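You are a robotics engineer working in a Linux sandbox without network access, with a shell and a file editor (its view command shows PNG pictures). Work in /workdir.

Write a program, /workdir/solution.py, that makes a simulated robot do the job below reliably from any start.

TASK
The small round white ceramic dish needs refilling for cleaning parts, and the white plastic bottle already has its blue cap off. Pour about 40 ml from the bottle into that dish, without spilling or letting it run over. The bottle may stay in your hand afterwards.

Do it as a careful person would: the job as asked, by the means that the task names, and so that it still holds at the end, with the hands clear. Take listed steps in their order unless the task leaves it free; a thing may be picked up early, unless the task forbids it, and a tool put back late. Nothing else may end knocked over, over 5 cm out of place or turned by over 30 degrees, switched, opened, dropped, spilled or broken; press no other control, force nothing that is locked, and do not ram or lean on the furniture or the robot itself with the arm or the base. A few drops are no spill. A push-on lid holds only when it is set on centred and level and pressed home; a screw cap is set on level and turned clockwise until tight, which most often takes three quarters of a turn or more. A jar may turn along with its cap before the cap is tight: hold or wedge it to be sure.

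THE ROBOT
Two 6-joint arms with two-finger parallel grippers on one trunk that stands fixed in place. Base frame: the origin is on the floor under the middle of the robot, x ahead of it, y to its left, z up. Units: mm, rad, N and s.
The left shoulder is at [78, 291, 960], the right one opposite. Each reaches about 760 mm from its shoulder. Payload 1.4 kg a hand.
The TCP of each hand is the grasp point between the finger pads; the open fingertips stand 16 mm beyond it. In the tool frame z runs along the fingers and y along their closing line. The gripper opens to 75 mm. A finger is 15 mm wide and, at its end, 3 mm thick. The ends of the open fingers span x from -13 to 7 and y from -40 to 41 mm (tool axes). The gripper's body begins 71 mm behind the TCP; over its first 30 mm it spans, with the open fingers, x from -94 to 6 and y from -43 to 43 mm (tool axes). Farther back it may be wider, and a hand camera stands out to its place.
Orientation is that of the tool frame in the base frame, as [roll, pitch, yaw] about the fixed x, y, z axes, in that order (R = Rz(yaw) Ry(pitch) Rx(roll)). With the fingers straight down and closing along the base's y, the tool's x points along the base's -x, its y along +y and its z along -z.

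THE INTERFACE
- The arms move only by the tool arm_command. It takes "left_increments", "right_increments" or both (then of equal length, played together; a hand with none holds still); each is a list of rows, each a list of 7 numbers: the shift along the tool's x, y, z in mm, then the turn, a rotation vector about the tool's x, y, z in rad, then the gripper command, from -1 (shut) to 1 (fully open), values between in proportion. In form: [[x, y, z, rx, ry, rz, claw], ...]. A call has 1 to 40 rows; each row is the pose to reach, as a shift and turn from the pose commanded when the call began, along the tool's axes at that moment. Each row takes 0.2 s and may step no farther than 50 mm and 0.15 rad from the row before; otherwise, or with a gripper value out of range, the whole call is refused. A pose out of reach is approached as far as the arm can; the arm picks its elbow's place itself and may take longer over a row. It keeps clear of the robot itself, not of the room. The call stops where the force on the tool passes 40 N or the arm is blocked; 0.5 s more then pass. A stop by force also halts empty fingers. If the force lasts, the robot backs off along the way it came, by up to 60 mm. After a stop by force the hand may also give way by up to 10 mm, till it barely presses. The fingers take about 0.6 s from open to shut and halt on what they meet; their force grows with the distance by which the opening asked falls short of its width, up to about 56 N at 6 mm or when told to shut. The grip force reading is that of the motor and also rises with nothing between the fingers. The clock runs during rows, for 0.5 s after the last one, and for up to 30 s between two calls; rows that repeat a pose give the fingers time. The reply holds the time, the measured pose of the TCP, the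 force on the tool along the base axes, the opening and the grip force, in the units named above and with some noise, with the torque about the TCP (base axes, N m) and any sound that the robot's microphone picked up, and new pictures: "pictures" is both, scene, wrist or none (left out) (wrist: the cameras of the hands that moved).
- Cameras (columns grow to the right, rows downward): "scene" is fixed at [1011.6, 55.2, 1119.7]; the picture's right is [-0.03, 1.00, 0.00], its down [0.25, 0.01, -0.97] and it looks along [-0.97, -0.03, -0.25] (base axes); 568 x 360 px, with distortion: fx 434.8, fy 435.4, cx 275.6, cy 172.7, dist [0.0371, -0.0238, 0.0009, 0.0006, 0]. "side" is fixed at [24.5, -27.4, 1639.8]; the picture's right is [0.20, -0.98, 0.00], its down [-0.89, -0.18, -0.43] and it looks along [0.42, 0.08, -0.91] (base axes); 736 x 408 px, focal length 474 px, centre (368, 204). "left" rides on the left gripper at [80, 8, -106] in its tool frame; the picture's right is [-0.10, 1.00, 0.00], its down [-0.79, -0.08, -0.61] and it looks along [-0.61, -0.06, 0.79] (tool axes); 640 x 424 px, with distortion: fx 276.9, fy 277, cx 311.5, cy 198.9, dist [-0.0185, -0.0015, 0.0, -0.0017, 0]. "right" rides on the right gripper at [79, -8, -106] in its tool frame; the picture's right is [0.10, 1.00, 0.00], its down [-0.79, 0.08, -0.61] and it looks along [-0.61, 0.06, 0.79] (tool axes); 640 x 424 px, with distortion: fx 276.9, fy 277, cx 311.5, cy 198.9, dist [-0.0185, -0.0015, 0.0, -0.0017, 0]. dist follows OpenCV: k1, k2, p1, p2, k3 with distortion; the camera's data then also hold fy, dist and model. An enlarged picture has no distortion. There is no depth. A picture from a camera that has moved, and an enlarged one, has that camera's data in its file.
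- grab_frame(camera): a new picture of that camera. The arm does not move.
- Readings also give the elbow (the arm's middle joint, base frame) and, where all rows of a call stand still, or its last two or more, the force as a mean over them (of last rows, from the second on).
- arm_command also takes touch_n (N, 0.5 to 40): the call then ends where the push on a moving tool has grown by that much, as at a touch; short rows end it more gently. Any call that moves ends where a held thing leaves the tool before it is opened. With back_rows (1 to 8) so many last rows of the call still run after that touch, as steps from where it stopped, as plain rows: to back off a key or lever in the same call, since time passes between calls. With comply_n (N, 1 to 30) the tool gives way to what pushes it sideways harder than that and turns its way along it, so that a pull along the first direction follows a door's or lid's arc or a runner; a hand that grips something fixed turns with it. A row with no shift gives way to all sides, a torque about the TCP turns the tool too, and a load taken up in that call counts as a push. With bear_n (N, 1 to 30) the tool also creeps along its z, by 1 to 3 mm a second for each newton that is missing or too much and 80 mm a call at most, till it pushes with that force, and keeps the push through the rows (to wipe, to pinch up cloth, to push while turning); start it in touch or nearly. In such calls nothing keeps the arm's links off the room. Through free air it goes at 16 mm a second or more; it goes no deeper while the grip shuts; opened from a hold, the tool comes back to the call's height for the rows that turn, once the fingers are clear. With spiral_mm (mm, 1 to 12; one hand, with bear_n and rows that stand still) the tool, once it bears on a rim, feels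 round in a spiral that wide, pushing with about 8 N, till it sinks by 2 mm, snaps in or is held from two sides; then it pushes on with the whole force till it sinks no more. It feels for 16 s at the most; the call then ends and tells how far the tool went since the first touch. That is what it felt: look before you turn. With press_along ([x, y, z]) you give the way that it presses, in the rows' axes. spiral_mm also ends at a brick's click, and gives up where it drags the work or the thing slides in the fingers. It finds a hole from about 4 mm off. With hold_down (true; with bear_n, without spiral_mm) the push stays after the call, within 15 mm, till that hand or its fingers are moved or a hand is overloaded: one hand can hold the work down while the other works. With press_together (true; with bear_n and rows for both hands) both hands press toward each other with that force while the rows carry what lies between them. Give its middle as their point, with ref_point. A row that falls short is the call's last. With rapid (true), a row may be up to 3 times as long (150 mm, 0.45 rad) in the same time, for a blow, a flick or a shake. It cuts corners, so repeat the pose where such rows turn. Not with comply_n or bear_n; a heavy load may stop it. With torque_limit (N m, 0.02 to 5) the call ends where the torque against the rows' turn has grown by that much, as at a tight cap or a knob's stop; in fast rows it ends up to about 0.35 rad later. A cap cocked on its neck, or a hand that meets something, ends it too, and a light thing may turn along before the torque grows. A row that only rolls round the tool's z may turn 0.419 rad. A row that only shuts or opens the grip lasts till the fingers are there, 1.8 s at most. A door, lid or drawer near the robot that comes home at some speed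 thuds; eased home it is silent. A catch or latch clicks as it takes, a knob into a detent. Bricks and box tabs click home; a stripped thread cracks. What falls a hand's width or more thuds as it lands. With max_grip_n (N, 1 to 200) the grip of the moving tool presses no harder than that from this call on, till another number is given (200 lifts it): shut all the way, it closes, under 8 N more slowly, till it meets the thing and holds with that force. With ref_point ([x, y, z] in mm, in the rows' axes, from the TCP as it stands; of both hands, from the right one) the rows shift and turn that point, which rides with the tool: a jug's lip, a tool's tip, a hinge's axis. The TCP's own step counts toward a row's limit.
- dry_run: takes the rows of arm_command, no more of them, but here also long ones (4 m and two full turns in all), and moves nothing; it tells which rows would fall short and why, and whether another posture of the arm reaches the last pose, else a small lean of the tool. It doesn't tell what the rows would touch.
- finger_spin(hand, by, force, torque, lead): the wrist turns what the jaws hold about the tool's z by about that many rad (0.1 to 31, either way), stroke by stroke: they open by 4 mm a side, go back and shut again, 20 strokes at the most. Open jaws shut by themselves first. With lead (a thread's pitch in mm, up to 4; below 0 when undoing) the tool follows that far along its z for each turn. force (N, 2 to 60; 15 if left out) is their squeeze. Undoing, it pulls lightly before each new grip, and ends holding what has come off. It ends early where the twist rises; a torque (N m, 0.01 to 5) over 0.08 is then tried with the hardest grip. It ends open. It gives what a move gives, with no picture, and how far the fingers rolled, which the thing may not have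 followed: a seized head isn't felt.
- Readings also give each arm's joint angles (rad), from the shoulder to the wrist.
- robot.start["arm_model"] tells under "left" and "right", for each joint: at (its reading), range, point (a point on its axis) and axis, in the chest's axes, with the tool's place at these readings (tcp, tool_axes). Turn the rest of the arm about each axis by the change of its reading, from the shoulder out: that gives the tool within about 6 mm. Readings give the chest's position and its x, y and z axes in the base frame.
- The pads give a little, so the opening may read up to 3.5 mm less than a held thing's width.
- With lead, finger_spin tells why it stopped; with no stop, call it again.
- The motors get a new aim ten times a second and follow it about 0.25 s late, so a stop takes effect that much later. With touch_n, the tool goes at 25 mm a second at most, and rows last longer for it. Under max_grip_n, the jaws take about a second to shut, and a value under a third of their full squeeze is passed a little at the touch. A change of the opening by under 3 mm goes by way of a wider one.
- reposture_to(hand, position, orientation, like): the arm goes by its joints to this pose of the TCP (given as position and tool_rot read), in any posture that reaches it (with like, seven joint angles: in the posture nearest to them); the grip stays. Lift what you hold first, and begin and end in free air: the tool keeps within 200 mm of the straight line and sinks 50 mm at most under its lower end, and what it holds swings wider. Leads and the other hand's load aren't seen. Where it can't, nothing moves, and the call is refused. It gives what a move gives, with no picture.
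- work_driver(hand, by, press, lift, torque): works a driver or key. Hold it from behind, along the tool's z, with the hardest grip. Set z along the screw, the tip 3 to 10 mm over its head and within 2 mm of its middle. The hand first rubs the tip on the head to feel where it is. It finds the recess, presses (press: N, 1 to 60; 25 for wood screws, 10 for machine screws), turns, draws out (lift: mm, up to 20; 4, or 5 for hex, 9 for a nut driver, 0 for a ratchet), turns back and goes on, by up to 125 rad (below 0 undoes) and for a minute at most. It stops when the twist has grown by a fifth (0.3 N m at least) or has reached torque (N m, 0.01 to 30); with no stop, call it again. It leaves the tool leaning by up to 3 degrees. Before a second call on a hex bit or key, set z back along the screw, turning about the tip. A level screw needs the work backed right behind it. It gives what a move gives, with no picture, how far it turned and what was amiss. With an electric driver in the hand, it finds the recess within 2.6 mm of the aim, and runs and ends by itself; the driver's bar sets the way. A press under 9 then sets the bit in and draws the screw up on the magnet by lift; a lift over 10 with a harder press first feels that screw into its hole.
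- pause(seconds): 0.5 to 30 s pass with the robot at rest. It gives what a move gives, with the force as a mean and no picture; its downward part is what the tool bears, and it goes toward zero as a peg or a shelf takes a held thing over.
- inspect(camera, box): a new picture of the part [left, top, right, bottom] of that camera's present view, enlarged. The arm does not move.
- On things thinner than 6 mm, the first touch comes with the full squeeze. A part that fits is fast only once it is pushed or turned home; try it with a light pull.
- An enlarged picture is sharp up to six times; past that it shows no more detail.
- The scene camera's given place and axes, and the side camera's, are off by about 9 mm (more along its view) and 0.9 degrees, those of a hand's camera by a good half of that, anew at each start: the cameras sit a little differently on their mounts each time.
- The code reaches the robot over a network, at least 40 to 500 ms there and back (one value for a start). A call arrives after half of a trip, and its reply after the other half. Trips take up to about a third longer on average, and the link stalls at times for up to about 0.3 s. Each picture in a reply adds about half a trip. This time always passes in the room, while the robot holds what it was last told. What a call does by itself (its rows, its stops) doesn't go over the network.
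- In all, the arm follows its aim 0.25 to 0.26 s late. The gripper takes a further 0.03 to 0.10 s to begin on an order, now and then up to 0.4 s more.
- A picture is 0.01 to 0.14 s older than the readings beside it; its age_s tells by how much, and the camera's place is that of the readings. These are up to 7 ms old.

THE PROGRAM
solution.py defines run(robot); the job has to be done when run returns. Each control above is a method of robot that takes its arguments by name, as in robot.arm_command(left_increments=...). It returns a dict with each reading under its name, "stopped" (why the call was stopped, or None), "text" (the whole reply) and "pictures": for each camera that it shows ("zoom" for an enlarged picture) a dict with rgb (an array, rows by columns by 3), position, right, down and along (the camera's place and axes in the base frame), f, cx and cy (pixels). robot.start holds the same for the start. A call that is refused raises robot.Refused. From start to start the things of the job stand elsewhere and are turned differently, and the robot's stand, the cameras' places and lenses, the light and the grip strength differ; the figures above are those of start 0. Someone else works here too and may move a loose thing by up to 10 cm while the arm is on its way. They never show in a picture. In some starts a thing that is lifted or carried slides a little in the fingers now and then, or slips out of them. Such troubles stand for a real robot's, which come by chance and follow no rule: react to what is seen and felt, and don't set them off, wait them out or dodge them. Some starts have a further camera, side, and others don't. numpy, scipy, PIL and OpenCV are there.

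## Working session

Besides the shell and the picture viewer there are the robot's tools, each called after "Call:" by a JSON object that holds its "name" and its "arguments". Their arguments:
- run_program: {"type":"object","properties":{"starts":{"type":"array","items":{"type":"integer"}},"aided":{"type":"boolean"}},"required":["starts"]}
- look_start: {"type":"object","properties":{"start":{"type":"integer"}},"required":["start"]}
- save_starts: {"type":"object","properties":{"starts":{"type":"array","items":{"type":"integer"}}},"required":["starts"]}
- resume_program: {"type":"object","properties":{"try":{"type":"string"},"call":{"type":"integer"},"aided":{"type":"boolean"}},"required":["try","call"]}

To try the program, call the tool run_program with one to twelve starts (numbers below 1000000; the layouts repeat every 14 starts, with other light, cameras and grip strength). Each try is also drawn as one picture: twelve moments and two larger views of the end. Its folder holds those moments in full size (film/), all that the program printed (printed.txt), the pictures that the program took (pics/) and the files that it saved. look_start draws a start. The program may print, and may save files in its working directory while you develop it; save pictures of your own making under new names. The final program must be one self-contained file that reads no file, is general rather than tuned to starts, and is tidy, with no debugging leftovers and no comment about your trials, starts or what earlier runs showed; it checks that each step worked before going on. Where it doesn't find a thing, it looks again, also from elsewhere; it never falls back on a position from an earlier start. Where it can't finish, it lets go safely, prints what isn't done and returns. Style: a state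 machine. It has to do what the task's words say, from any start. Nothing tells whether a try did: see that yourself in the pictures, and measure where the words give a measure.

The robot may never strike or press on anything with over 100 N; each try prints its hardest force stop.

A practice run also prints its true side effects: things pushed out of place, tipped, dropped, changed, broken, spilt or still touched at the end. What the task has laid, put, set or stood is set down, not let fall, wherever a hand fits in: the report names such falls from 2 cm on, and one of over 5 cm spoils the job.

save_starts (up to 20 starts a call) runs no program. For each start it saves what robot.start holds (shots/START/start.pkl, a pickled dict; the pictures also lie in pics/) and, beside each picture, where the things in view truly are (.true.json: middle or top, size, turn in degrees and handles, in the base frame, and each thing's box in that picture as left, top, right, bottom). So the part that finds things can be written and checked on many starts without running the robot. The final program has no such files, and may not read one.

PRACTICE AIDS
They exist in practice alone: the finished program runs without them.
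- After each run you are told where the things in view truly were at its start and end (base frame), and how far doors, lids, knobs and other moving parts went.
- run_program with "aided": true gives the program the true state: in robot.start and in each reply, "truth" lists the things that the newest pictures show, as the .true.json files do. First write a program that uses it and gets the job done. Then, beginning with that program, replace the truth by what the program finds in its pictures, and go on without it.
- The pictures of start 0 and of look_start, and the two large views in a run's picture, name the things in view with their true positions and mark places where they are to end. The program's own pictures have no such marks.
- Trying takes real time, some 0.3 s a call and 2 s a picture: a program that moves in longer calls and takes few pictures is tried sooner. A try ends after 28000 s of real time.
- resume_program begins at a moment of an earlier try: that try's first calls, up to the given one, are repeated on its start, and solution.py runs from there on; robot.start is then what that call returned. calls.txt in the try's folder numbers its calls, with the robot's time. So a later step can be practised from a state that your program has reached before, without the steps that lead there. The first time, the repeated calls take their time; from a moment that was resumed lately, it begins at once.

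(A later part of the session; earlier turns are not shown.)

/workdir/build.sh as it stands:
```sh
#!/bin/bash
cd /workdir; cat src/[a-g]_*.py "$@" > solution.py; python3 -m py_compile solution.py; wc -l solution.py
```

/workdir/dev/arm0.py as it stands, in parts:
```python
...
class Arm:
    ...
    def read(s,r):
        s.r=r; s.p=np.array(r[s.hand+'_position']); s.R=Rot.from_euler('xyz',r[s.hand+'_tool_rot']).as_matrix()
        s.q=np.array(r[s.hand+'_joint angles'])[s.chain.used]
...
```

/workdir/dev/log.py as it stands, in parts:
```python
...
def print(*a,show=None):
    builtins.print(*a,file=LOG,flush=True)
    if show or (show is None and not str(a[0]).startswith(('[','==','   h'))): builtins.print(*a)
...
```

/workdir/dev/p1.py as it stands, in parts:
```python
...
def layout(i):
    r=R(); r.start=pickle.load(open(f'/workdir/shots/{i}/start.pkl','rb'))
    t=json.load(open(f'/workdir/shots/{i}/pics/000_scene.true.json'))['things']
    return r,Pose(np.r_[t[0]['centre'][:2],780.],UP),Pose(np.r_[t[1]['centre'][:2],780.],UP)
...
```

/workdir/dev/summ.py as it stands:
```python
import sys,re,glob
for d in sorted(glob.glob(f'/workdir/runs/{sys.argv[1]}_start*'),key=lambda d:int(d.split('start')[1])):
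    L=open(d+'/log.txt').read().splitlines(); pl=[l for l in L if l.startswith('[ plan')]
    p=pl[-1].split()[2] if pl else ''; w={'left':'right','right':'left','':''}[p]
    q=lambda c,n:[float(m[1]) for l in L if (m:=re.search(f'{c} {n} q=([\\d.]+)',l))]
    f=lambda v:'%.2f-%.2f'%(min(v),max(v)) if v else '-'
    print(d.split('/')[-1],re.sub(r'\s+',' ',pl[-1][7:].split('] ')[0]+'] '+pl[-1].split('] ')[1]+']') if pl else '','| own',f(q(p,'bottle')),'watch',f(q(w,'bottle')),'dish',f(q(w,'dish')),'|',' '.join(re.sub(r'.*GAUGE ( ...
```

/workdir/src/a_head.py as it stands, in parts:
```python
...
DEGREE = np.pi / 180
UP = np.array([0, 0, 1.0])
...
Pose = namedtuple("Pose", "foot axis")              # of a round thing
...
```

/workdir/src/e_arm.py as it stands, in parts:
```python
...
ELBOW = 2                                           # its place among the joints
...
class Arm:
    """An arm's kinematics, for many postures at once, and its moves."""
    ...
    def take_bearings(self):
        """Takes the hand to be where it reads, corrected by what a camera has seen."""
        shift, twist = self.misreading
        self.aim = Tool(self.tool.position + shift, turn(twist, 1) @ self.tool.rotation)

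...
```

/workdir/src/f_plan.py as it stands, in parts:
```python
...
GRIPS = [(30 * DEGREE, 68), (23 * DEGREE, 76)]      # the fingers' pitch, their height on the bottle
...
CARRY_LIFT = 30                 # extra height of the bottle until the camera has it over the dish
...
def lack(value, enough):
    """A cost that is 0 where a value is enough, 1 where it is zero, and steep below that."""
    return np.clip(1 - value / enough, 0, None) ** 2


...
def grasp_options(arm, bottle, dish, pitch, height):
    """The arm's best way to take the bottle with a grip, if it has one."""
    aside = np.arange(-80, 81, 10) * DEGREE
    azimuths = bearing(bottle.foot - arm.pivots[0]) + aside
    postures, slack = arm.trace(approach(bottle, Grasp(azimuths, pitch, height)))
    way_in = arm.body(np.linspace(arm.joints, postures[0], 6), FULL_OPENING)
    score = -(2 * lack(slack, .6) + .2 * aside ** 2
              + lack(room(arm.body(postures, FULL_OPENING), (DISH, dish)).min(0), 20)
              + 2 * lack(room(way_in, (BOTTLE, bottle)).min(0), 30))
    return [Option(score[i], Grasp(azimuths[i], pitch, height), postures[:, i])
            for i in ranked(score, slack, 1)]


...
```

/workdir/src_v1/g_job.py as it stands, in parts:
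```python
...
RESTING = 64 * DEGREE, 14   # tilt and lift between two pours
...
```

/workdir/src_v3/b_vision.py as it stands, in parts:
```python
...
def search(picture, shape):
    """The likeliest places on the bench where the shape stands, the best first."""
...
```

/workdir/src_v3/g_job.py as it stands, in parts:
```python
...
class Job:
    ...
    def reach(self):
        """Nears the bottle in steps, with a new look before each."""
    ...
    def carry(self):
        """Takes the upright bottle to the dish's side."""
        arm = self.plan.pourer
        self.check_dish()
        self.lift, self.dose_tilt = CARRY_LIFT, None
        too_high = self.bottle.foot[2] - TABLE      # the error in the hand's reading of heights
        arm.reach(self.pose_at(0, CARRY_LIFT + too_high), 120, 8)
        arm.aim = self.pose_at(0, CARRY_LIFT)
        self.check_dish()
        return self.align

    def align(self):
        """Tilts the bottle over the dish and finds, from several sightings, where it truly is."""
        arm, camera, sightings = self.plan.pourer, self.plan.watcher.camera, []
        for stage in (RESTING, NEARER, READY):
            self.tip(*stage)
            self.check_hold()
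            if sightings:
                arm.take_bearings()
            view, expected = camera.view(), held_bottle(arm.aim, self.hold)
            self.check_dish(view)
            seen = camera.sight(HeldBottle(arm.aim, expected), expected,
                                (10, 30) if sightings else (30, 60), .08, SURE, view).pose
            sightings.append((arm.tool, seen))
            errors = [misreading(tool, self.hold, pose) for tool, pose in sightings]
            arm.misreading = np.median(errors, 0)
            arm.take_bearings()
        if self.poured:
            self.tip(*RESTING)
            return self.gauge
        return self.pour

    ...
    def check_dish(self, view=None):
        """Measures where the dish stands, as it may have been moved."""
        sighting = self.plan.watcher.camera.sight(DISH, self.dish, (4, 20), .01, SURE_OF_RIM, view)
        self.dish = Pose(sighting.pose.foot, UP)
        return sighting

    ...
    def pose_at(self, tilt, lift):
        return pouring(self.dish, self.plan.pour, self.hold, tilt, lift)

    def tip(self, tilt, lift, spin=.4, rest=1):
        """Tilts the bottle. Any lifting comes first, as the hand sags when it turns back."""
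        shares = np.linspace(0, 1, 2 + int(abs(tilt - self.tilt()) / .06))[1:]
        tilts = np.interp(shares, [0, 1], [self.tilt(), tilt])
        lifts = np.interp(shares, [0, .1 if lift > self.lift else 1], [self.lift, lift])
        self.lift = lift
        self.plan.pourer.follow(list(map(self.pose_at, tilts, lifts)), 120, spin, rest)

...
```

```bash
cd /workdir; cat /tmp/bash_jobs.1000/8623482a664f/stderr; diff <(cut -d'[' -f1 /tmp/plans_old.txt | cut -d'|' -f1,2) <(cut -d'[' -f1 /tmp/plans_new.txt| cut -d'|' -f1,2) | grep '^[<>]' | sort -k2,2n -k3,3 -s; awk '{print $NF}' /tmp/plans_new.txt | tr '\n' ' '
```

```text
< 0 l tot -1.12 az -75 pitch 29 | head 29 (59) tw -40 lift 9 
> 0 l tot -1.17 az -85 pitch 29 | head 29 (59) tw -40 lift 9 
< 0 r tot -1.23 az 61 pitch 29 | head -21 (-59) tw 59 lift 14 
> 0 r tot -1.28 az 81 pitch 29 | head -21 (-59) tw 59 lift 14 
< 2 l tot -1.49 az -29 pitch 29 | head -143 (-105) tw 59 lift 14 
> 2 l tot -1.51 az -19 pitch 29 | head -143 (-105) tw 59 lift 14 
< 3 l tot -1.13 az -29 pitch 29 | head 30 (59) tw -29 lift 6 
> 3 l tot -1.18 az -39 pitch 29 | head 30 (59) tw -29 lift 6 
< 3 r tot -3.07 az 42 pitch 29 | head 136 (90) tw -50 lift 11 
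> 3 r tot -3.16 az 42 pitch 23 | head 136 (90) tw -40 lift 9 
< 4 l tot -0.99 az -30 pitch 29 | head 17 (59) tw -50 lift 11 
> 4 l tot -1.00 az -20 pitch 29 | head 17 (59) tw -50 lift 11 
< 5 l tot -1.31 az -76 pitch 29 | head -154 (-105) tw 59 lift 14 
> 5 l tot -1.44 az -86 pitch 29 | head -154 (-105) tw 59 lift 14 
< 6 l tot -3.62 az -7 pitch 23 | head -116 (-90) tw 59 lift 11 
> 6 l tot -3.88 az -7 pitch 23 | head -116 (-90) tw 59 lift 11 
< 6 r tot -1.90 az 23 pitch 23 | head 121 (90) tw -59 lift 11 
> 6 r tot -2.08 az 23 pitch 23 | head 121 (90) tw -59 lift 11 
< 7 l tot -0.93 az -55 pitch 29 | head 18 (59) tw -50 lift 11 
> 7 l tot -0.99 az -65 pitch 29 | head 18 (59) tw -50 lift 11 
< 7 r tot -1.54 az 46 pitch 23 | head -44 (-75) tw 10 lift 0 
> 7 r tot -1.55 az 46 pitch 29 | head -29 (-59) tw 29 lift 6 
< 8 l tot -1.26 az -50 pitch 29 | head -148 (-89) tw 50 lift 11 
> 8 l tot -1.27 az -60 pitch 29 | head -148 (-89) tw 50 lift 11 
< 8 r tot -1.26 az 67 pitch 29 | head -29 (-45) tw 10 lift 0 
> 8 r tot -1.42 az 67 pitch 29 | head -29 (-45) tw 10 lift 0 
< 9 r tot -1.30 az 31 pitch 29 | head -33 (-45) tw 29 lift 6 
> 9 r tot -1.35 az 1 pitch 29 | head -33 (-45) tw 29 lift 6 
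< 12 r tot -1.69 az 36 pitch 29 | head -53 (-75) tw 29 lift 6 
> 12 r tot -1.53 az 46 pitch 29 | head 81 (59) tw -20 lift 3 
< 13 l tot -1.25 az -41 pitch 29 | head -143 (-90) tw 59 lift 14 
> 13 l tot -1.30 az -61 pitch 29 | head -143 (-90) tw 59 lift 14 
10.5 4.5 1.7 4.6 7.5 2.1 7.4 13.1 20.8 15.2 7.5 7.3 13.8 1.7 12.3 5.0 20.7 14.1 10.4 1.9 8.3 1.8 7.4 13.5 13.9 15.2 9.4 33.2 
```

```bash
cd /workdir; python3 - <<'E'
def sub(path,old,new):
    s=open(path).read(); assert s.count(old)==1,(path,old,s.count(old)); open(path,'w').write(s.replace(old,new))
sub('src/f_plan.py','score = -(2 * lack(slack, .6) + .2 * aside ** 2','score = -(2 * lack(slack, .4) + 6 * lack(postures[-1, :, ELBOW], 1.4) + .2 * aside ** 2')
sub('src/f_plan.py','''"""The arm's best way to take the bottle with a grip, if it has one."""''','''"""The arm's best way to take the bottle with a grip, with reach to spare, if it has one."""''')
E
cat > dev/p5.py <<'E'
exec(open('/workdir/dev/p1.py').read().split("if __name__")[0])
for i in range(14):
    r,B,D=layout(i)
    if i==6: B=Pose(B.foot-[16,0,0],UP)
    out=[]
    for n in ('left','right'):
        for g in GRIPS:
            o=grasp_options(Arm(r,n),B,D,*g)
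            out.append('%s%d: az %4d sc %.2f el %.2f'%(n[0],round(g[0]/DEGREE),o[0].choice.azimuth/DEGREE,o[0].score,o[0].postures[-1,2]) if o else 'none')
    print(i,' | '.join(out))
E
python3 dev/p5.py; nproc; uptime; ./build.sh dev/log.py; awk 'length>100' src/*.py
```

```text
0 l30: az  -75 sc -0.25 el 2.55 | l23: az  -85 sc -0.87 el 2.52 | r30: az   61 sc -0.21 el 2.47 | r23: az   81 sc -0.83 el 2.44
1 l30: az  -31 sc -0.19 el 2.06 | l23: az  -31 sc -0.77 el 2.15 | r30: az   16 sc -0.22 el 1.85 | r23: az   16 sc -0.80 el 1.95
2 l30: az  -29 sc -0.19 el 2.25 | l23: az  -29 sc -0.77 el 2.34 | r30: az   41 sc -0.19 el 1.87 | r23: az   41 sc -0.77 el 1.97
3 l30: az  -29 sc -0.22 el 2.45 | l23: az   20 sc -0.83 el 2.46 | r30: az   42 sc -0.62 el 1.04 | r23: az   42 sc -0.88 el 1.22
4 l30: az  -30 sc -0.19 el 2.23 | l23: az  -30 sc -0.77 el 2.32 | r30: az   40 sc -0.19 el 1.91 | r23: az   40 sc -0.77 el 2.01
5 l30: az  -76 sc -0.29 el 2.65 | l23: az  -76 sc -0.92 el 2.72 | r30: az   57 sc -0.19 el 2.22 | r23: az   57 sc -0.77 el 2.32
6 l30: az  -18 sc -2.49 el 0.76 | l23: az  -18 sc -1.53 el 1.00 | r30: az   23 sc -0.51 el 1.08 | r23: az   23 sc -0.84 el 1.25
7 l30: az  -55 sc -0.22 el 2.47 | l23: az  -65 sc -0.83 el 2.49 | r30: az   46 sc -0.19 el 2.19 | r23: az   46 sc -0.77 el 2.28
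8 l30: az  -50 sc -0.19 el 2.26 | l23: az  -50 sc -0.77 el 2.35 | r30: az   67 sc -0.28 el 2.53 | r23: az   67 sc -0.86 el 2.61
9 l30: az  -44 sc -0.19 el 2.00 | l23: az  -44 sc -0.77 el 2.10 | r30: az   31 sc -0.19 el 2.41 | r23: az   11 sc -0.80 el 2.44
10 l30: az  -25 sc -0.19 el 2.14 | l23: az  -25 sc -0.77 el 2.23 | r30: az   40 sc -0.19 el 1.67 | r23: az   40 sc -0.77 el 1.78
11 l30: az  -35 sc -0.19 el 2.11 | l23: az  -35 sc -0.77 el 2.21 | r30: az   36 sc -0.19 el 2.07 | r23: az   36 sc -0.77 el 2.16
12 l30: az  -39 sc -0.19 el 2.15 | l23: az  -39 sc -0.77 el 2.25 | r30: az   36 sc -0.19 el 2.25 | r23: az   36 sc -0.77 el 2.34
13 l30: az  -41 sc -0.20 el 2.44 | l23: az  -51 sc -0.80 el 2.48 | r30: az   45 sc -0.19 el 2.02 | r23: az   45 sc -0.77 el 2.11
2
 23:11:23 up  6:24,  0 users,  load average: 0.25, 0.69, 0.74
1178 solution.py
```

Call:
{"name": "run_program", "arguments": {"starts": [1000,1014,1028,1042,1056,1070]}}

```text
start 1000: the program ran to its end; ended at 128 s after 72 calls; force stops 0; side effects: none; picture: runs/031_start1000/film.png
truly, at the start (base frame, mm): alcohol bottle middle [692.0, -28.0, 841.0], turned -62.0 degrees; cleaning dish middle [605.0, 30.0, 794.0], turned 166.0 degrees
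truly, at the end (base frame, mm): alcohol bottle middle [645.0, -33.0, 898.0], turned -26.0 degrees; cleaning dish middle [605.0, 30.0, 794.0], turned 166.0 degrees; alcohol bottle cap middle [650.0, 220.0, 787.0], turned 90.0 degrees; orange right-turning propeller middle [861.0, -42.0, 783.0], turned -134.0 degrees; capacitor middle [871.0, -151.0, 790.0], turned -170.0 degrees; orange left-turning propeller middle [876.0, 100.0, 783.0], turned -171.0 degrees; battery lead middle [926.0, -211.0, 790.0]; green left-turning propeller middle [965.0, 9.0, 783.0], turned 152.0 degrees; battery lead middle [934.0, -211.0, 790.0]; purple flight battery middle [920.0, -295.0, 795.0], turned -92.0 degrees; white parts tray middle [1026.0, 224.0, 797.0], turned 92.0 degrees; arm switch middle [1074.0, 21.0, 854.0], turned to -16.0 degrees (shut -16.0, open 16.0); transmitter model wheel middle [1077.0, 79.0, 847.0], turned to -0.0 degrees (shut 0.0, open 360.0)
truly, parts that move: arm switch turns from -16 (shut) to 16 (open) degrees: -16 at the start, -16 to -16 on the way, -16 at the end; transmitter model wheel turns from 0 (shut) to 360 (open) degrees: -0 at the start, -0 to -0 on the way, -0 at the end
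Done: the dish holds about 41 ml.

start 1014: the program ran to its end; ended at 134 s after 71 calls; force stops 0; side effects: none; picture: runs/031_start1014/film.png
truly, at the start (base frame, mm): alcohol bottle middle [692.0, -28.0, 841.0], turned -62.0 degrees; cleaning dish middle [605.0, 30.0, 794.0], turned 166.0 degrees
truly, at the end (base frame, mm): alcohol bottle middle [643.0, -34.0, 897.0], turned -25.0 degrees; cleaning dish middle [605.0, 30.0, 794.0], turned 166.0 degrees; alcohol bottle cap middle [650.0, 220.0, 787.0], turned 90.0 degrees; orange right-turning propeller middle [861.0, -42.0, 783.0], turned -134.0 degrees; capacitor middle [871.0, -151.0, 790.0], turned -170.0 degrees; orange left-turning propeller middle [876.0, 100.0, 783.0], turned -171.0 degrees; spare battery connector middle [913.0, -153.0, 784.0], turned 131.0 degrees; purple battery plug middle [939.0, -150.0, 784.0], turned 96.0 degrees; battery lead middle [926.0, -211.0, 790.0]; purple standoff middle [955.0, -154.0, 783.0], turned 90.0 degrees; green left-turning propeller middle [965.0, 9.0, 783.0], turned 152.0 degrees; battery lead middle [934.0, -211.0, 790.0]; purple flight battery middle [920.0, -295.0, 795.0], turned -92.0 degrees; white parts tray middle [1026.0, 224.0, 797.0], turned 92.0 degrees; green right-turning propeller middle [1047.0, -87.0, 783.0], turned 115.0 degrees; arm switch middle [1074.0, 21.0, 854.0], turned to -16.0 degrees (shut -16.0, open 16.0)
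truly, parts that move: transmitter model wheel turns from 0 (shut) to 360 (open) degrees: -0 at the start, -0 to -0 on the way, -0 at the end; arm switch turns from -16 (shut) to 16 (open) degrees: -16 at the start, -16 to -16 on the way, -16 at the end
Done: the dish holds about 40 ml.

start 1028: the program ran to its end; ended at 128 s after 63 calls; force stops 0; side effects: none; picture: runs/031_start1028/film.png
truly, at the start (base frame, mm): alcohol bottle middle [692.0, -28.0, 841.0], turned -62.0 degrees; cleaning dish middle [605.0, 30.0, 794.0], turned 166.0 degrees
truly, at the end (base frame, mm): alcohol bottle middle [643.0, -35.0, 896.0], turned -21.0 degrees; cleaning dish middle [605.0, 30.0, 794.0], turned 166.0 degrees; alcohol bottle cap middle [650.0, 220.0, 787.0], turned 90.0 degrees; orange right-turning propeller middle [861.0, -42.0, 783.0], turned -134.0 degrees; capacitor middle [871.0, -151.0, 790.0], turned -170.0 degrees; orange left-turning propeller middle [876.0, 100.0, 783.0], turned -171.0 degrees; spare battery connector middle [913.0, -153.0, 784.0], turned 131.0 degrees; battery lead middle [926.0, -211.0, 790.0]; green left-turning propeller middle [965.0, 8.0, 783.0], turned 152.0 degrees; battery lead middle [933.0, -211.0, 790.0]; purple flight battery middle [920.0, -295.0, 795.0], turned -92.0 degrees; white parts tray middle [1026.0, 224.0, 797.0], turned 92.0 degrees; arm switch middle [1074.0, 20.0, 854.0], turned to -16.0 degrees (shut -16.0, open 16.0); transmitter model wheel middle [1078.0, 78.0, 847.0], turned to -0.0 degrees (shut 0.0, open 360.0)
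truly, parts that move: transmitter model wheel turns from 0 (shut) to 360 (open) degrees: -0 at the start, -0 to -0 on the way, -0 at the end; arm switch turns from -16 (shut) to 16 (open) degrees: -16 at the start, -16 to -16 on the way, -16 at the end
Done: the dish holds about 43 ml.

start 1042: the program ran to its end; ended at 160 s after 79 calls; force stops 0; side effects: none; picture: runs/031_start1042/film.png
truly, at the start (base frame, mm): alcohol bottle middle [692.0, -28.0, 841.0], turned -62.0 degrees; cleaning dish middle [605.0, 30.0, 794.0], turned 166.0 degrees
truly, at the end (base frame, mm): alcohol bottle middle [641.0, -32.0, 897.0], turned -27.0 degrees; cleaning dish middle [605.0, 30.0, 794.0], turned 166.0 degrees; alcohol bottle cap middle [650.0, 220.0, 787.0], turned 90.0 degrees; orange right-turning propeller middle [861.0, -42.0, 783.0], turned -134.0 degrees; capacitor middle [871.0, -151.0, 790.0], turned -170.0 degrees; orange left-turning propeller middle [876.0, 100.0, 783.0], turned -171.0 degrees; spare battery connector middle [913.0, -153.0, 784.0], turned 131.0 degrees; purple battery plug middle [939.0, -150.0, 784.0], turned 96.0 degrees; battery lead middle [926.0, -211.0, 790.0]; purple standoff middle [955.0, -154.0, 783.0], turned 90.0 degrees; green left-turning propeller middle [965.0, 9.0, 783.0], turned 152.0 degrees; battery lead middle [934.0, -211.0, 790.0]; purple flight battery middle [920.0, -295.0, 795.0], turned -92.0 degrees; white parts tray middle [1026.0, 224.0, 797.0], turned 92.0 degrees; green right-turning propeller middle [1047.0, -87.0, 783.0], turned 115.0 degrees; arm switch middle [1074.0, 21.0, 854.0], turned to -16.0 degrees (shut -16.0, open 16.0)
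truly, parts that move: beeper switch turns from -16 (shut) to 16 (open) degrees: -16 at the start, -16 to -16 on the way, -16 at the end; arm switch turns from -16 (shut) to 16 (open) degrees: -16 at the start, -16 to -16 on the way, -16 at the end; transmitter model wheel turns from 0 (shut) to 360 (open) degrees: -0 at the start, -0 to -0 on the way, -0 at the end
Trouble in step align: the left camera doesn't show the bottle where it should be.
Done: the dish holds about 43 ml.

start 1056: the program ran to its end; ended at 135 s after 72 calls; force stops 0; side effects: none; picture: runs/031_start1056/film.png
truly, at the start (base frame, mm): alcohol bottle middle [692.0, -28.0, 841.0], turned -62.0 degrees; cleaning dish middle [605.0, 30.0, 794.0], turned 166.0 degrees; alcohol bottle cap middle [650.0, 220.0, 787.0], turned 90.0 degrees
truly, at the end (base frame, mm): alcohol bottle middle [645.0, -32.0, 893.0], turned -20.0 degrees; cleaning dish middle [605.0, 30.0, 794.0], turned 166.0 degrees; alcohol bottle cap middle [650.0, 220.0, 787.0], turned 90.0 degrees; orange right-turning propeller middle [861.0, -42.0, 783.0], turned -134.0 degrees; capacitor middle [871.0, -151.0, 790.0], turned -170.0 degrees; orange left-turning propeller middle [876.0, 100.0, 783.0], turned -171.0 degrees; spare battery connector middle [913.0, -153.0, 784.0], turned 131.0 degrees; purple battery plug middle [939.0, -150.0, 784.0], turned 96.0 degrees; green left-turning propeller middle [965.0, 9.0, 783.0], turned 152.0 degrees; battery lead middle [926.0, -211.0, 790.0]; battery lead middle [934.0, -211.0, 790.0]; purple flight battery middle [920.0, -295.0, 795.0], turned -92.0 degrees; white parts tray middle [1026.0, 224.0, 797.0], turned 92.0 degrees; beeper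 switch middle [1068.0, 136.0, 854.0], turned to -16.0 degrees (shut -16.0, open 16.0); green right-turning propeller middle [1047.0, -87.0, 783.0], turned 115.0 degrees; arm switch middle [1074.0, 21.0, 854.0], turned to -16.0 degrees (shut -16.0, open 16.0)
truly, parts that move: beeper switch turns from -16 (shut) to 16 (open) degrees: -16 at the start, -16 to -16 on the way, -16 at the end; transmitter model wheel turns from 0 (shut) to 360 (open) degrees: -0 at the start, -0 to -0 on the way, -0 at the end; arm switch turns from -16 (shut) to 16 (open) degrees: -16 at the start, -16 to -16 on the way, -16 at the end
Done: the dish holds about 39 ml.

start 1070: the program ran to its end; ended at 127 s after 65 calls; force stops 0; side effects: none; picture: runs/031_start1070/film.png
truly, at the start (base frame, mm): alcohol bottle middle [692.0, -28.0, 841.0], turned -62.0 degrees; cleaning dish middle [605.0, 30.0, 794.0], turned 166.0 degrees
truly, at the end (base frame, mm): alcohol bottle middle [644.0, -35.0, 893.0], turned -26.0 degrees; cleaning dish middle [605.0, 30.0, 794.0], turned 166.0 degrees; alcohol bottle cap middle [650.0, 220.0, 787.0], turned 90.0 degrees; orange right-turning propeller middle [861.0, -42.0, 783.0], turned -134.0 degrees; capacitor middle [871.0, -151.0, 790.0], turned -170.0 degrees; orange left-turning propeller middle [876.0, 100.0, 783.0], turned -171.0 degrees; spare battery connector middle [913.0, -153.0, 784.0], turned 131.0 degrees; purple battery plug middle [939.0, -150.0, 784.0], turned 96.0 degrees; battery lead middle [926.0, -211.0, 790.0]; purple standoff middle [955.0, -154.0, 783.0], turned 90.0 degrees; green left-turning propeller middle [965.0, 9.0, 783.0], turned 152.0 degrees; battery lead middle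 [934.0, -211.0, 790.0]; purple flight battery middle [920.0, -295.0, 795.0], turned -92.0 degrees; white parts tray middle [1026.0, 224.0, 797.0], turned 92.0 degrees; green right-turning propeller middle [1047.0, -87.0, 783.0], turned 115.0 degrees; arm switch middle [1074.0, 21.0, 854.0], turned to -16.0 degrees (shut -16.0, open 16.0)
truly, parts that move: arm switch turns from -16 (shut) to 16 (open) degrees: -16 at the start, -16 to -16 on the way, -16 at the end; transmitter model wheel turns from 0 (shut) to 360 (open) degrees: -0 at the start, -0 to -0 on the way, -0 at the end
Done: the dish holds about 39 ml.
```

```bash
cd /workdir; python3 dev/summ.py 031; for s in 1028 1070; do echo; sed -n '/== grasp/,$p' runs/031_start$s/log.txt | grep -v -E "^==|dish" | cut -c1-150; done; grep -h GAUGE runs/0{1,2,3}*/log.txt | awk '$NF=="87.1"{print $3}' | sort -n | tr '\n' ' '
```

```text
031_start1000 right -1.87 grasp [24.4 23. ] pour [122.6 -60. ] | own 0.55-0.82 watch 0.81-0.86 dish 0.92-0.97 | 27.7(0)@87.1 40.9(0)@89.6 read 87.4 89.7
031_start1014 right -1.80 grasp [23.8 30. ] pour [122. -60.] | own 0.57-0.87 watch 0.47-0.90 dish 0.89-0.94 | 28.7(0)@87.1 39.7(0)@89.4 read 87.5 89.6
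031_start1028 right -1.84 grasp [23.5 23. ] pour [121.5 -60. ] | own 0.59-0.88 watch 0.73-0.88 dish 0.84-0.94 | 26.5(0)@87.1 43.2(0)@89.9 read 87.1 90.4
031_start1042 right -1.57 grasp None pour [120.6 -60. ] 11.5 [ 0.2 0.6 1.5 -0. 0.9 -1.2]] | own 0.57-0.85 watch 0.59-0.81 dish 0.89-0.97 | 26.1(0)@87.1 42.8(0)@89.9 read 87.0 90.3
031_start1056 right -2.02 grasp [24.1 23. ] pour [122. -60.] | own 0.50-0.87 watch 0.75-0.87 dish 0.64-0.96 | 25.2(0)@87.1 39.4(0)@90.1 read 87.3 90.1
031_start1070 right -2.58 grasp [23.1 23. ] pour [120.8 -60. ] | own 0.52-0.80 watch 0.78-0.80 dish 0.88-0.96 | 28.0(0)@87.1 39.4(0)@89.5 read 87.4 89.5

[22 54s] right bottle q=0.70 mid [700.9 -28.  832.1] d [-0.   2.3  3.2] tilt 3.1 dax 0.9 | 
[26 62s] right bottle q=0.60 mid [700.  -29.8 880.4] d [ 1.1 -1.   1.9] tilt 3.3 dax 1.1 | 
   hold [ 1.2 -0.2 70. ] [-0.7 22.3 -0.1] 43.1
[33 73s] right bottle q=0.66 mid [639.6 -23.7 899.6] d [-0.  -0.2 -0.1] tilt 58.0 dax 0.3 | 
   hold [ 1.2 -0.2 70. ] [-0.7 22.3 -0.1] 43.1
[36 73s] left bottle q=0.73 mid [631.7 -29.5 907.9] d [-3.4 -3.9 26.3] tilt 56.4 dax 3.4 | 
[38 79s] right bottle q=0.71 mid [642.8 -17.9 852.5] d [ 0. -0. -0.] tilt 66.7 dax 0.4 | 
   hold [ 1.2 -0.2 70. ] [-0.7 22.3 -0.1] 43.1
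[41 79s] left bottle q=0.88 mid [634.7 -25.9 859.1] d [-0.2 -2.  -1.7] tilt 65.1 dax 0.3 | 
[43 84s] right bottle q=0.66 mid [640.7 -18.3 835.6] d [-0.6 -0.2  0.5] tilt 73.8 dax 0.2 | 
   hold [ 1.2 -0.2 70. ] [-0.7 22.3 -0.1] 42.7
[46 84s] left bottle q=0.87 mid [632.6 -26.4 841.6] d [-0.6 -1.3 -0.8] tilt 72.2 dax 0.2 | 
[ DOSE asked 87.1 read 87.1 [ 0.9 -0.4 -2.8] mis [-8.3 -8.3  6.8] [1.6 0.2 1.6] mid [634.8 -24.2 848.9]
[  GAUGE 26.5 ml [0, True] at 87.1
[54 105s] right bottle q=0.69 mid [642.5 -15.6 840.4] d [-0.2 -0.4 -0.1] tilt 73.2 dax 0.2 | 
   hold [ 1.2 -0.2 70. ] [-0.7 22.3 -0.1] 42.7
[ DOSE asked 89.9 read 90.4 [ 0.5 -0.2 -2. ] mis [-8.3 -8.3  6.8] [1.6 0.2 1.6] mid [634.2 -23.8 852.9]
[  GAUGE 43.2 ml [0, True] at 89.9

[24 64s] right bottle q=0.64 mid [701.5 -27.  831.8] d [0.5 1.7 1.2] tilt 3.7 dax 1.5 | 
[28 71s] right bottle q=0.62 mid [699.8 -26.8 884.4] d [ 1.2 -0.6  2. ] tilt 3.4 dax 0.7 | 
   hold [ 2.4 -0.6 75.9] [ 0.1 24.4  0. ] 42.5
[35 80s] right bottle q=0.57 mid [639.  -23.  895.7] d [-0.1 -0.3  0.3] tilt 57.7 dax 0.5 | 
   hold [ 2.4 -0.6 75.9] [ 0.1 24.4  0. ] 42.3
[38 80s] left bottle q=0.78 mid [630.5 -29.8 903.2] d [-4.6 -5.  21.6] tilt 55.3 dax 4.1 | 
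[40 84s] right bottle q=0.58 mid [643.6 -16.1 850.6] d [-0.1  0.3  0.5] tilt 67.7 dax 0.9 | 
   hold [ 2.4 -0.6 75.9] [ 0.1 24.4  0. ] 42.3
[43 84s] left bottle q=0.80 mid [635.2 -23.1 856.7] d [ 0.1  0.6 -1.1] tilt 65.2 dax 0.7 | 
[45 88s] right bottle q=0.52 mid [644.  -17.2 838.1] d [ 0.  -0.2  0.3] tilt 74.4 dax 0.6 | 
   hold [ 2.4 -0.6 75.9] [ 0.1 24.4  0. ] 42.3
[48 88s] left bottle q=0.80 mid [635.3 -25.6 844. ] d [-0.1 -1.6 -1. ] tilt 72.2 dax 0.6 | 
[ DOSE asked 87.1 read 87.4 [-0.5 -1.3 -3.9] mis [-8.8 -7.6  7.2] [2.1 0.7 1. ] mid [633.2 -24.8 847.6]
[  GAUGE 28.0 ml [0, True] at 87.1
[56 106s] right bottle q=0.53 mid [642.2 -17.  840.4] d [ 0.1 -0.7 -0. ] tilt 74.5 dax 0.8 | 
   hold [ 2.4 -0.6 75.9] [ 0.1 24.4  0. ] 42.3
[ DOSE asked 89.5 read 89.5 [ 0.4 -0.  -4.6] mis [-8.8 -7.6  7.2] [2.1 0.7 1. ] mid [633.8 -23.3 849.6]
[  GAUGE 39.4 ml [0, True] at 89.5
20.8 21.7 22.7 23.0 23.3 23.6 23.9 24.3 24.6 24.9 24.9 24.9 25.2 25.2 25.2 25.8 25.8 25.8 26.1 26.5 26.8 27.1 27.1 27.4 27.4 27.4 27.4 27.4 27.7 27.7 28.0 28.0 28.7 28.7 28.7 29.3 29.9 30.2 30.6 
```

```bash
cd /workdir; cat > dev/height.py <<'E'
import re,glob,numpy as np
np.set_printoptions(suppress=True,precision=0,linewidth=200)
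rows=[]
for f in sorted(glob.glob('/workdir/runs/0[23]*/log.txt')):
    L=open(f).read().splitlines(); p=None; foot=None; state=None; own=None; first=False
    for l in L:
        if l.startswith('[ plan'): p=l.split()[2]
        if l.startswith('=='):
            s=l.split()[1]
            if s=='align': first=True; own=None
            state=s
        m=re.search(r'\] (\w+) bottle q=([\d.]+) mid \[(.*?)\] d \[(.*?)\]',l)
        if not m: continue
        mid=np.array(m[3].split(),float); d=np.array(m[4].split(),float)
        if m[1]==p and state=='grasp': foot=mid[2]-61.3-780
        elif m[1]==p and first: own=mid
        elif first and own is not None and m[1]!=p and float(m[2])>.6 and foot is not None:
            rows.append((f.split('/')[-2],foot,*d,*(mid-own+[0,0,foot]))); first=False
A=np.array([r[1:] for r in rows]); print(len(A))
print('too_high',np.percentile(A[:,0],[0,10,50,90,100]))
for k,n in enumerate('xyz'): print(n,'now',np.percentile(A[:,1+k],[0,10,50,90,100]),'by reading',np.percentile(A[:,4+k],[0,10,50,90,100]))
E
python3 dev/height.py
```

```text
46
too_high [-10.  -9.   3.  16.  26.]
x now [-12.  -7.  -2.   8.  26.] by reading [-12. -10.  -4.   9.  28.]
y now [-36.  -8.  -1.   8.  12.] by reading [-37.  -8.  -2.   9.  12.]
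z now [-13.  -2.   9.  21.  30.] by reading [-7. -2. -1.  8. 25.]
```

```bash
cd /workdir; python3 - <<'E'
def sub(path,old,new):
    s=open(path).read(); assert s.count(old)==1,(path,old,s.count(old)); open(path,'w').write(s.replace(old,new))
sub('src/g_job.py','''        """Takes the upright bottle to the dish's side."""''','''        """Takes the upright bottle to the dish's side and begins to tilt it."""''')
sub('src/g_job.py','''        arm.reach(self.pose_at(0, CARRY_LIFT + too_high), 120, 8)
        arm.aim = self.pose_at(0, CARRY_LIFT)
        self.check_dish()
        return self.align
''','''        arm.misreading = np.array([-too_high * UP, np.zeros(3)])
        arm.reach(self.pose_at(0, CARRY_LIFT + too_high), 120, 8)
        arm.take_bearings()
        self.check_dish()
        self.tip(*RESTING)
        arm.take_bearings()
        return self.align
''')
sub('src/g_job.py','''            if sightings:
                arm.take_bearings()
            view,''','''            arm.take_bearings()
            view,''')
E
./build.sh dev/log.py; awk 'length>100' src/*.py; python3 -c "
print([(s,s%14) for s in [1042,1014,1084,1007,1008,1009,1010,1011,1012]])"
```

```text
1180 solution.py
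[(1042, 6), (1014, 6), (1084, 6), (1007, 13), (1008, 0), (1009, 1), (1010, 2), (1011, 3), (1012, 4)]
```

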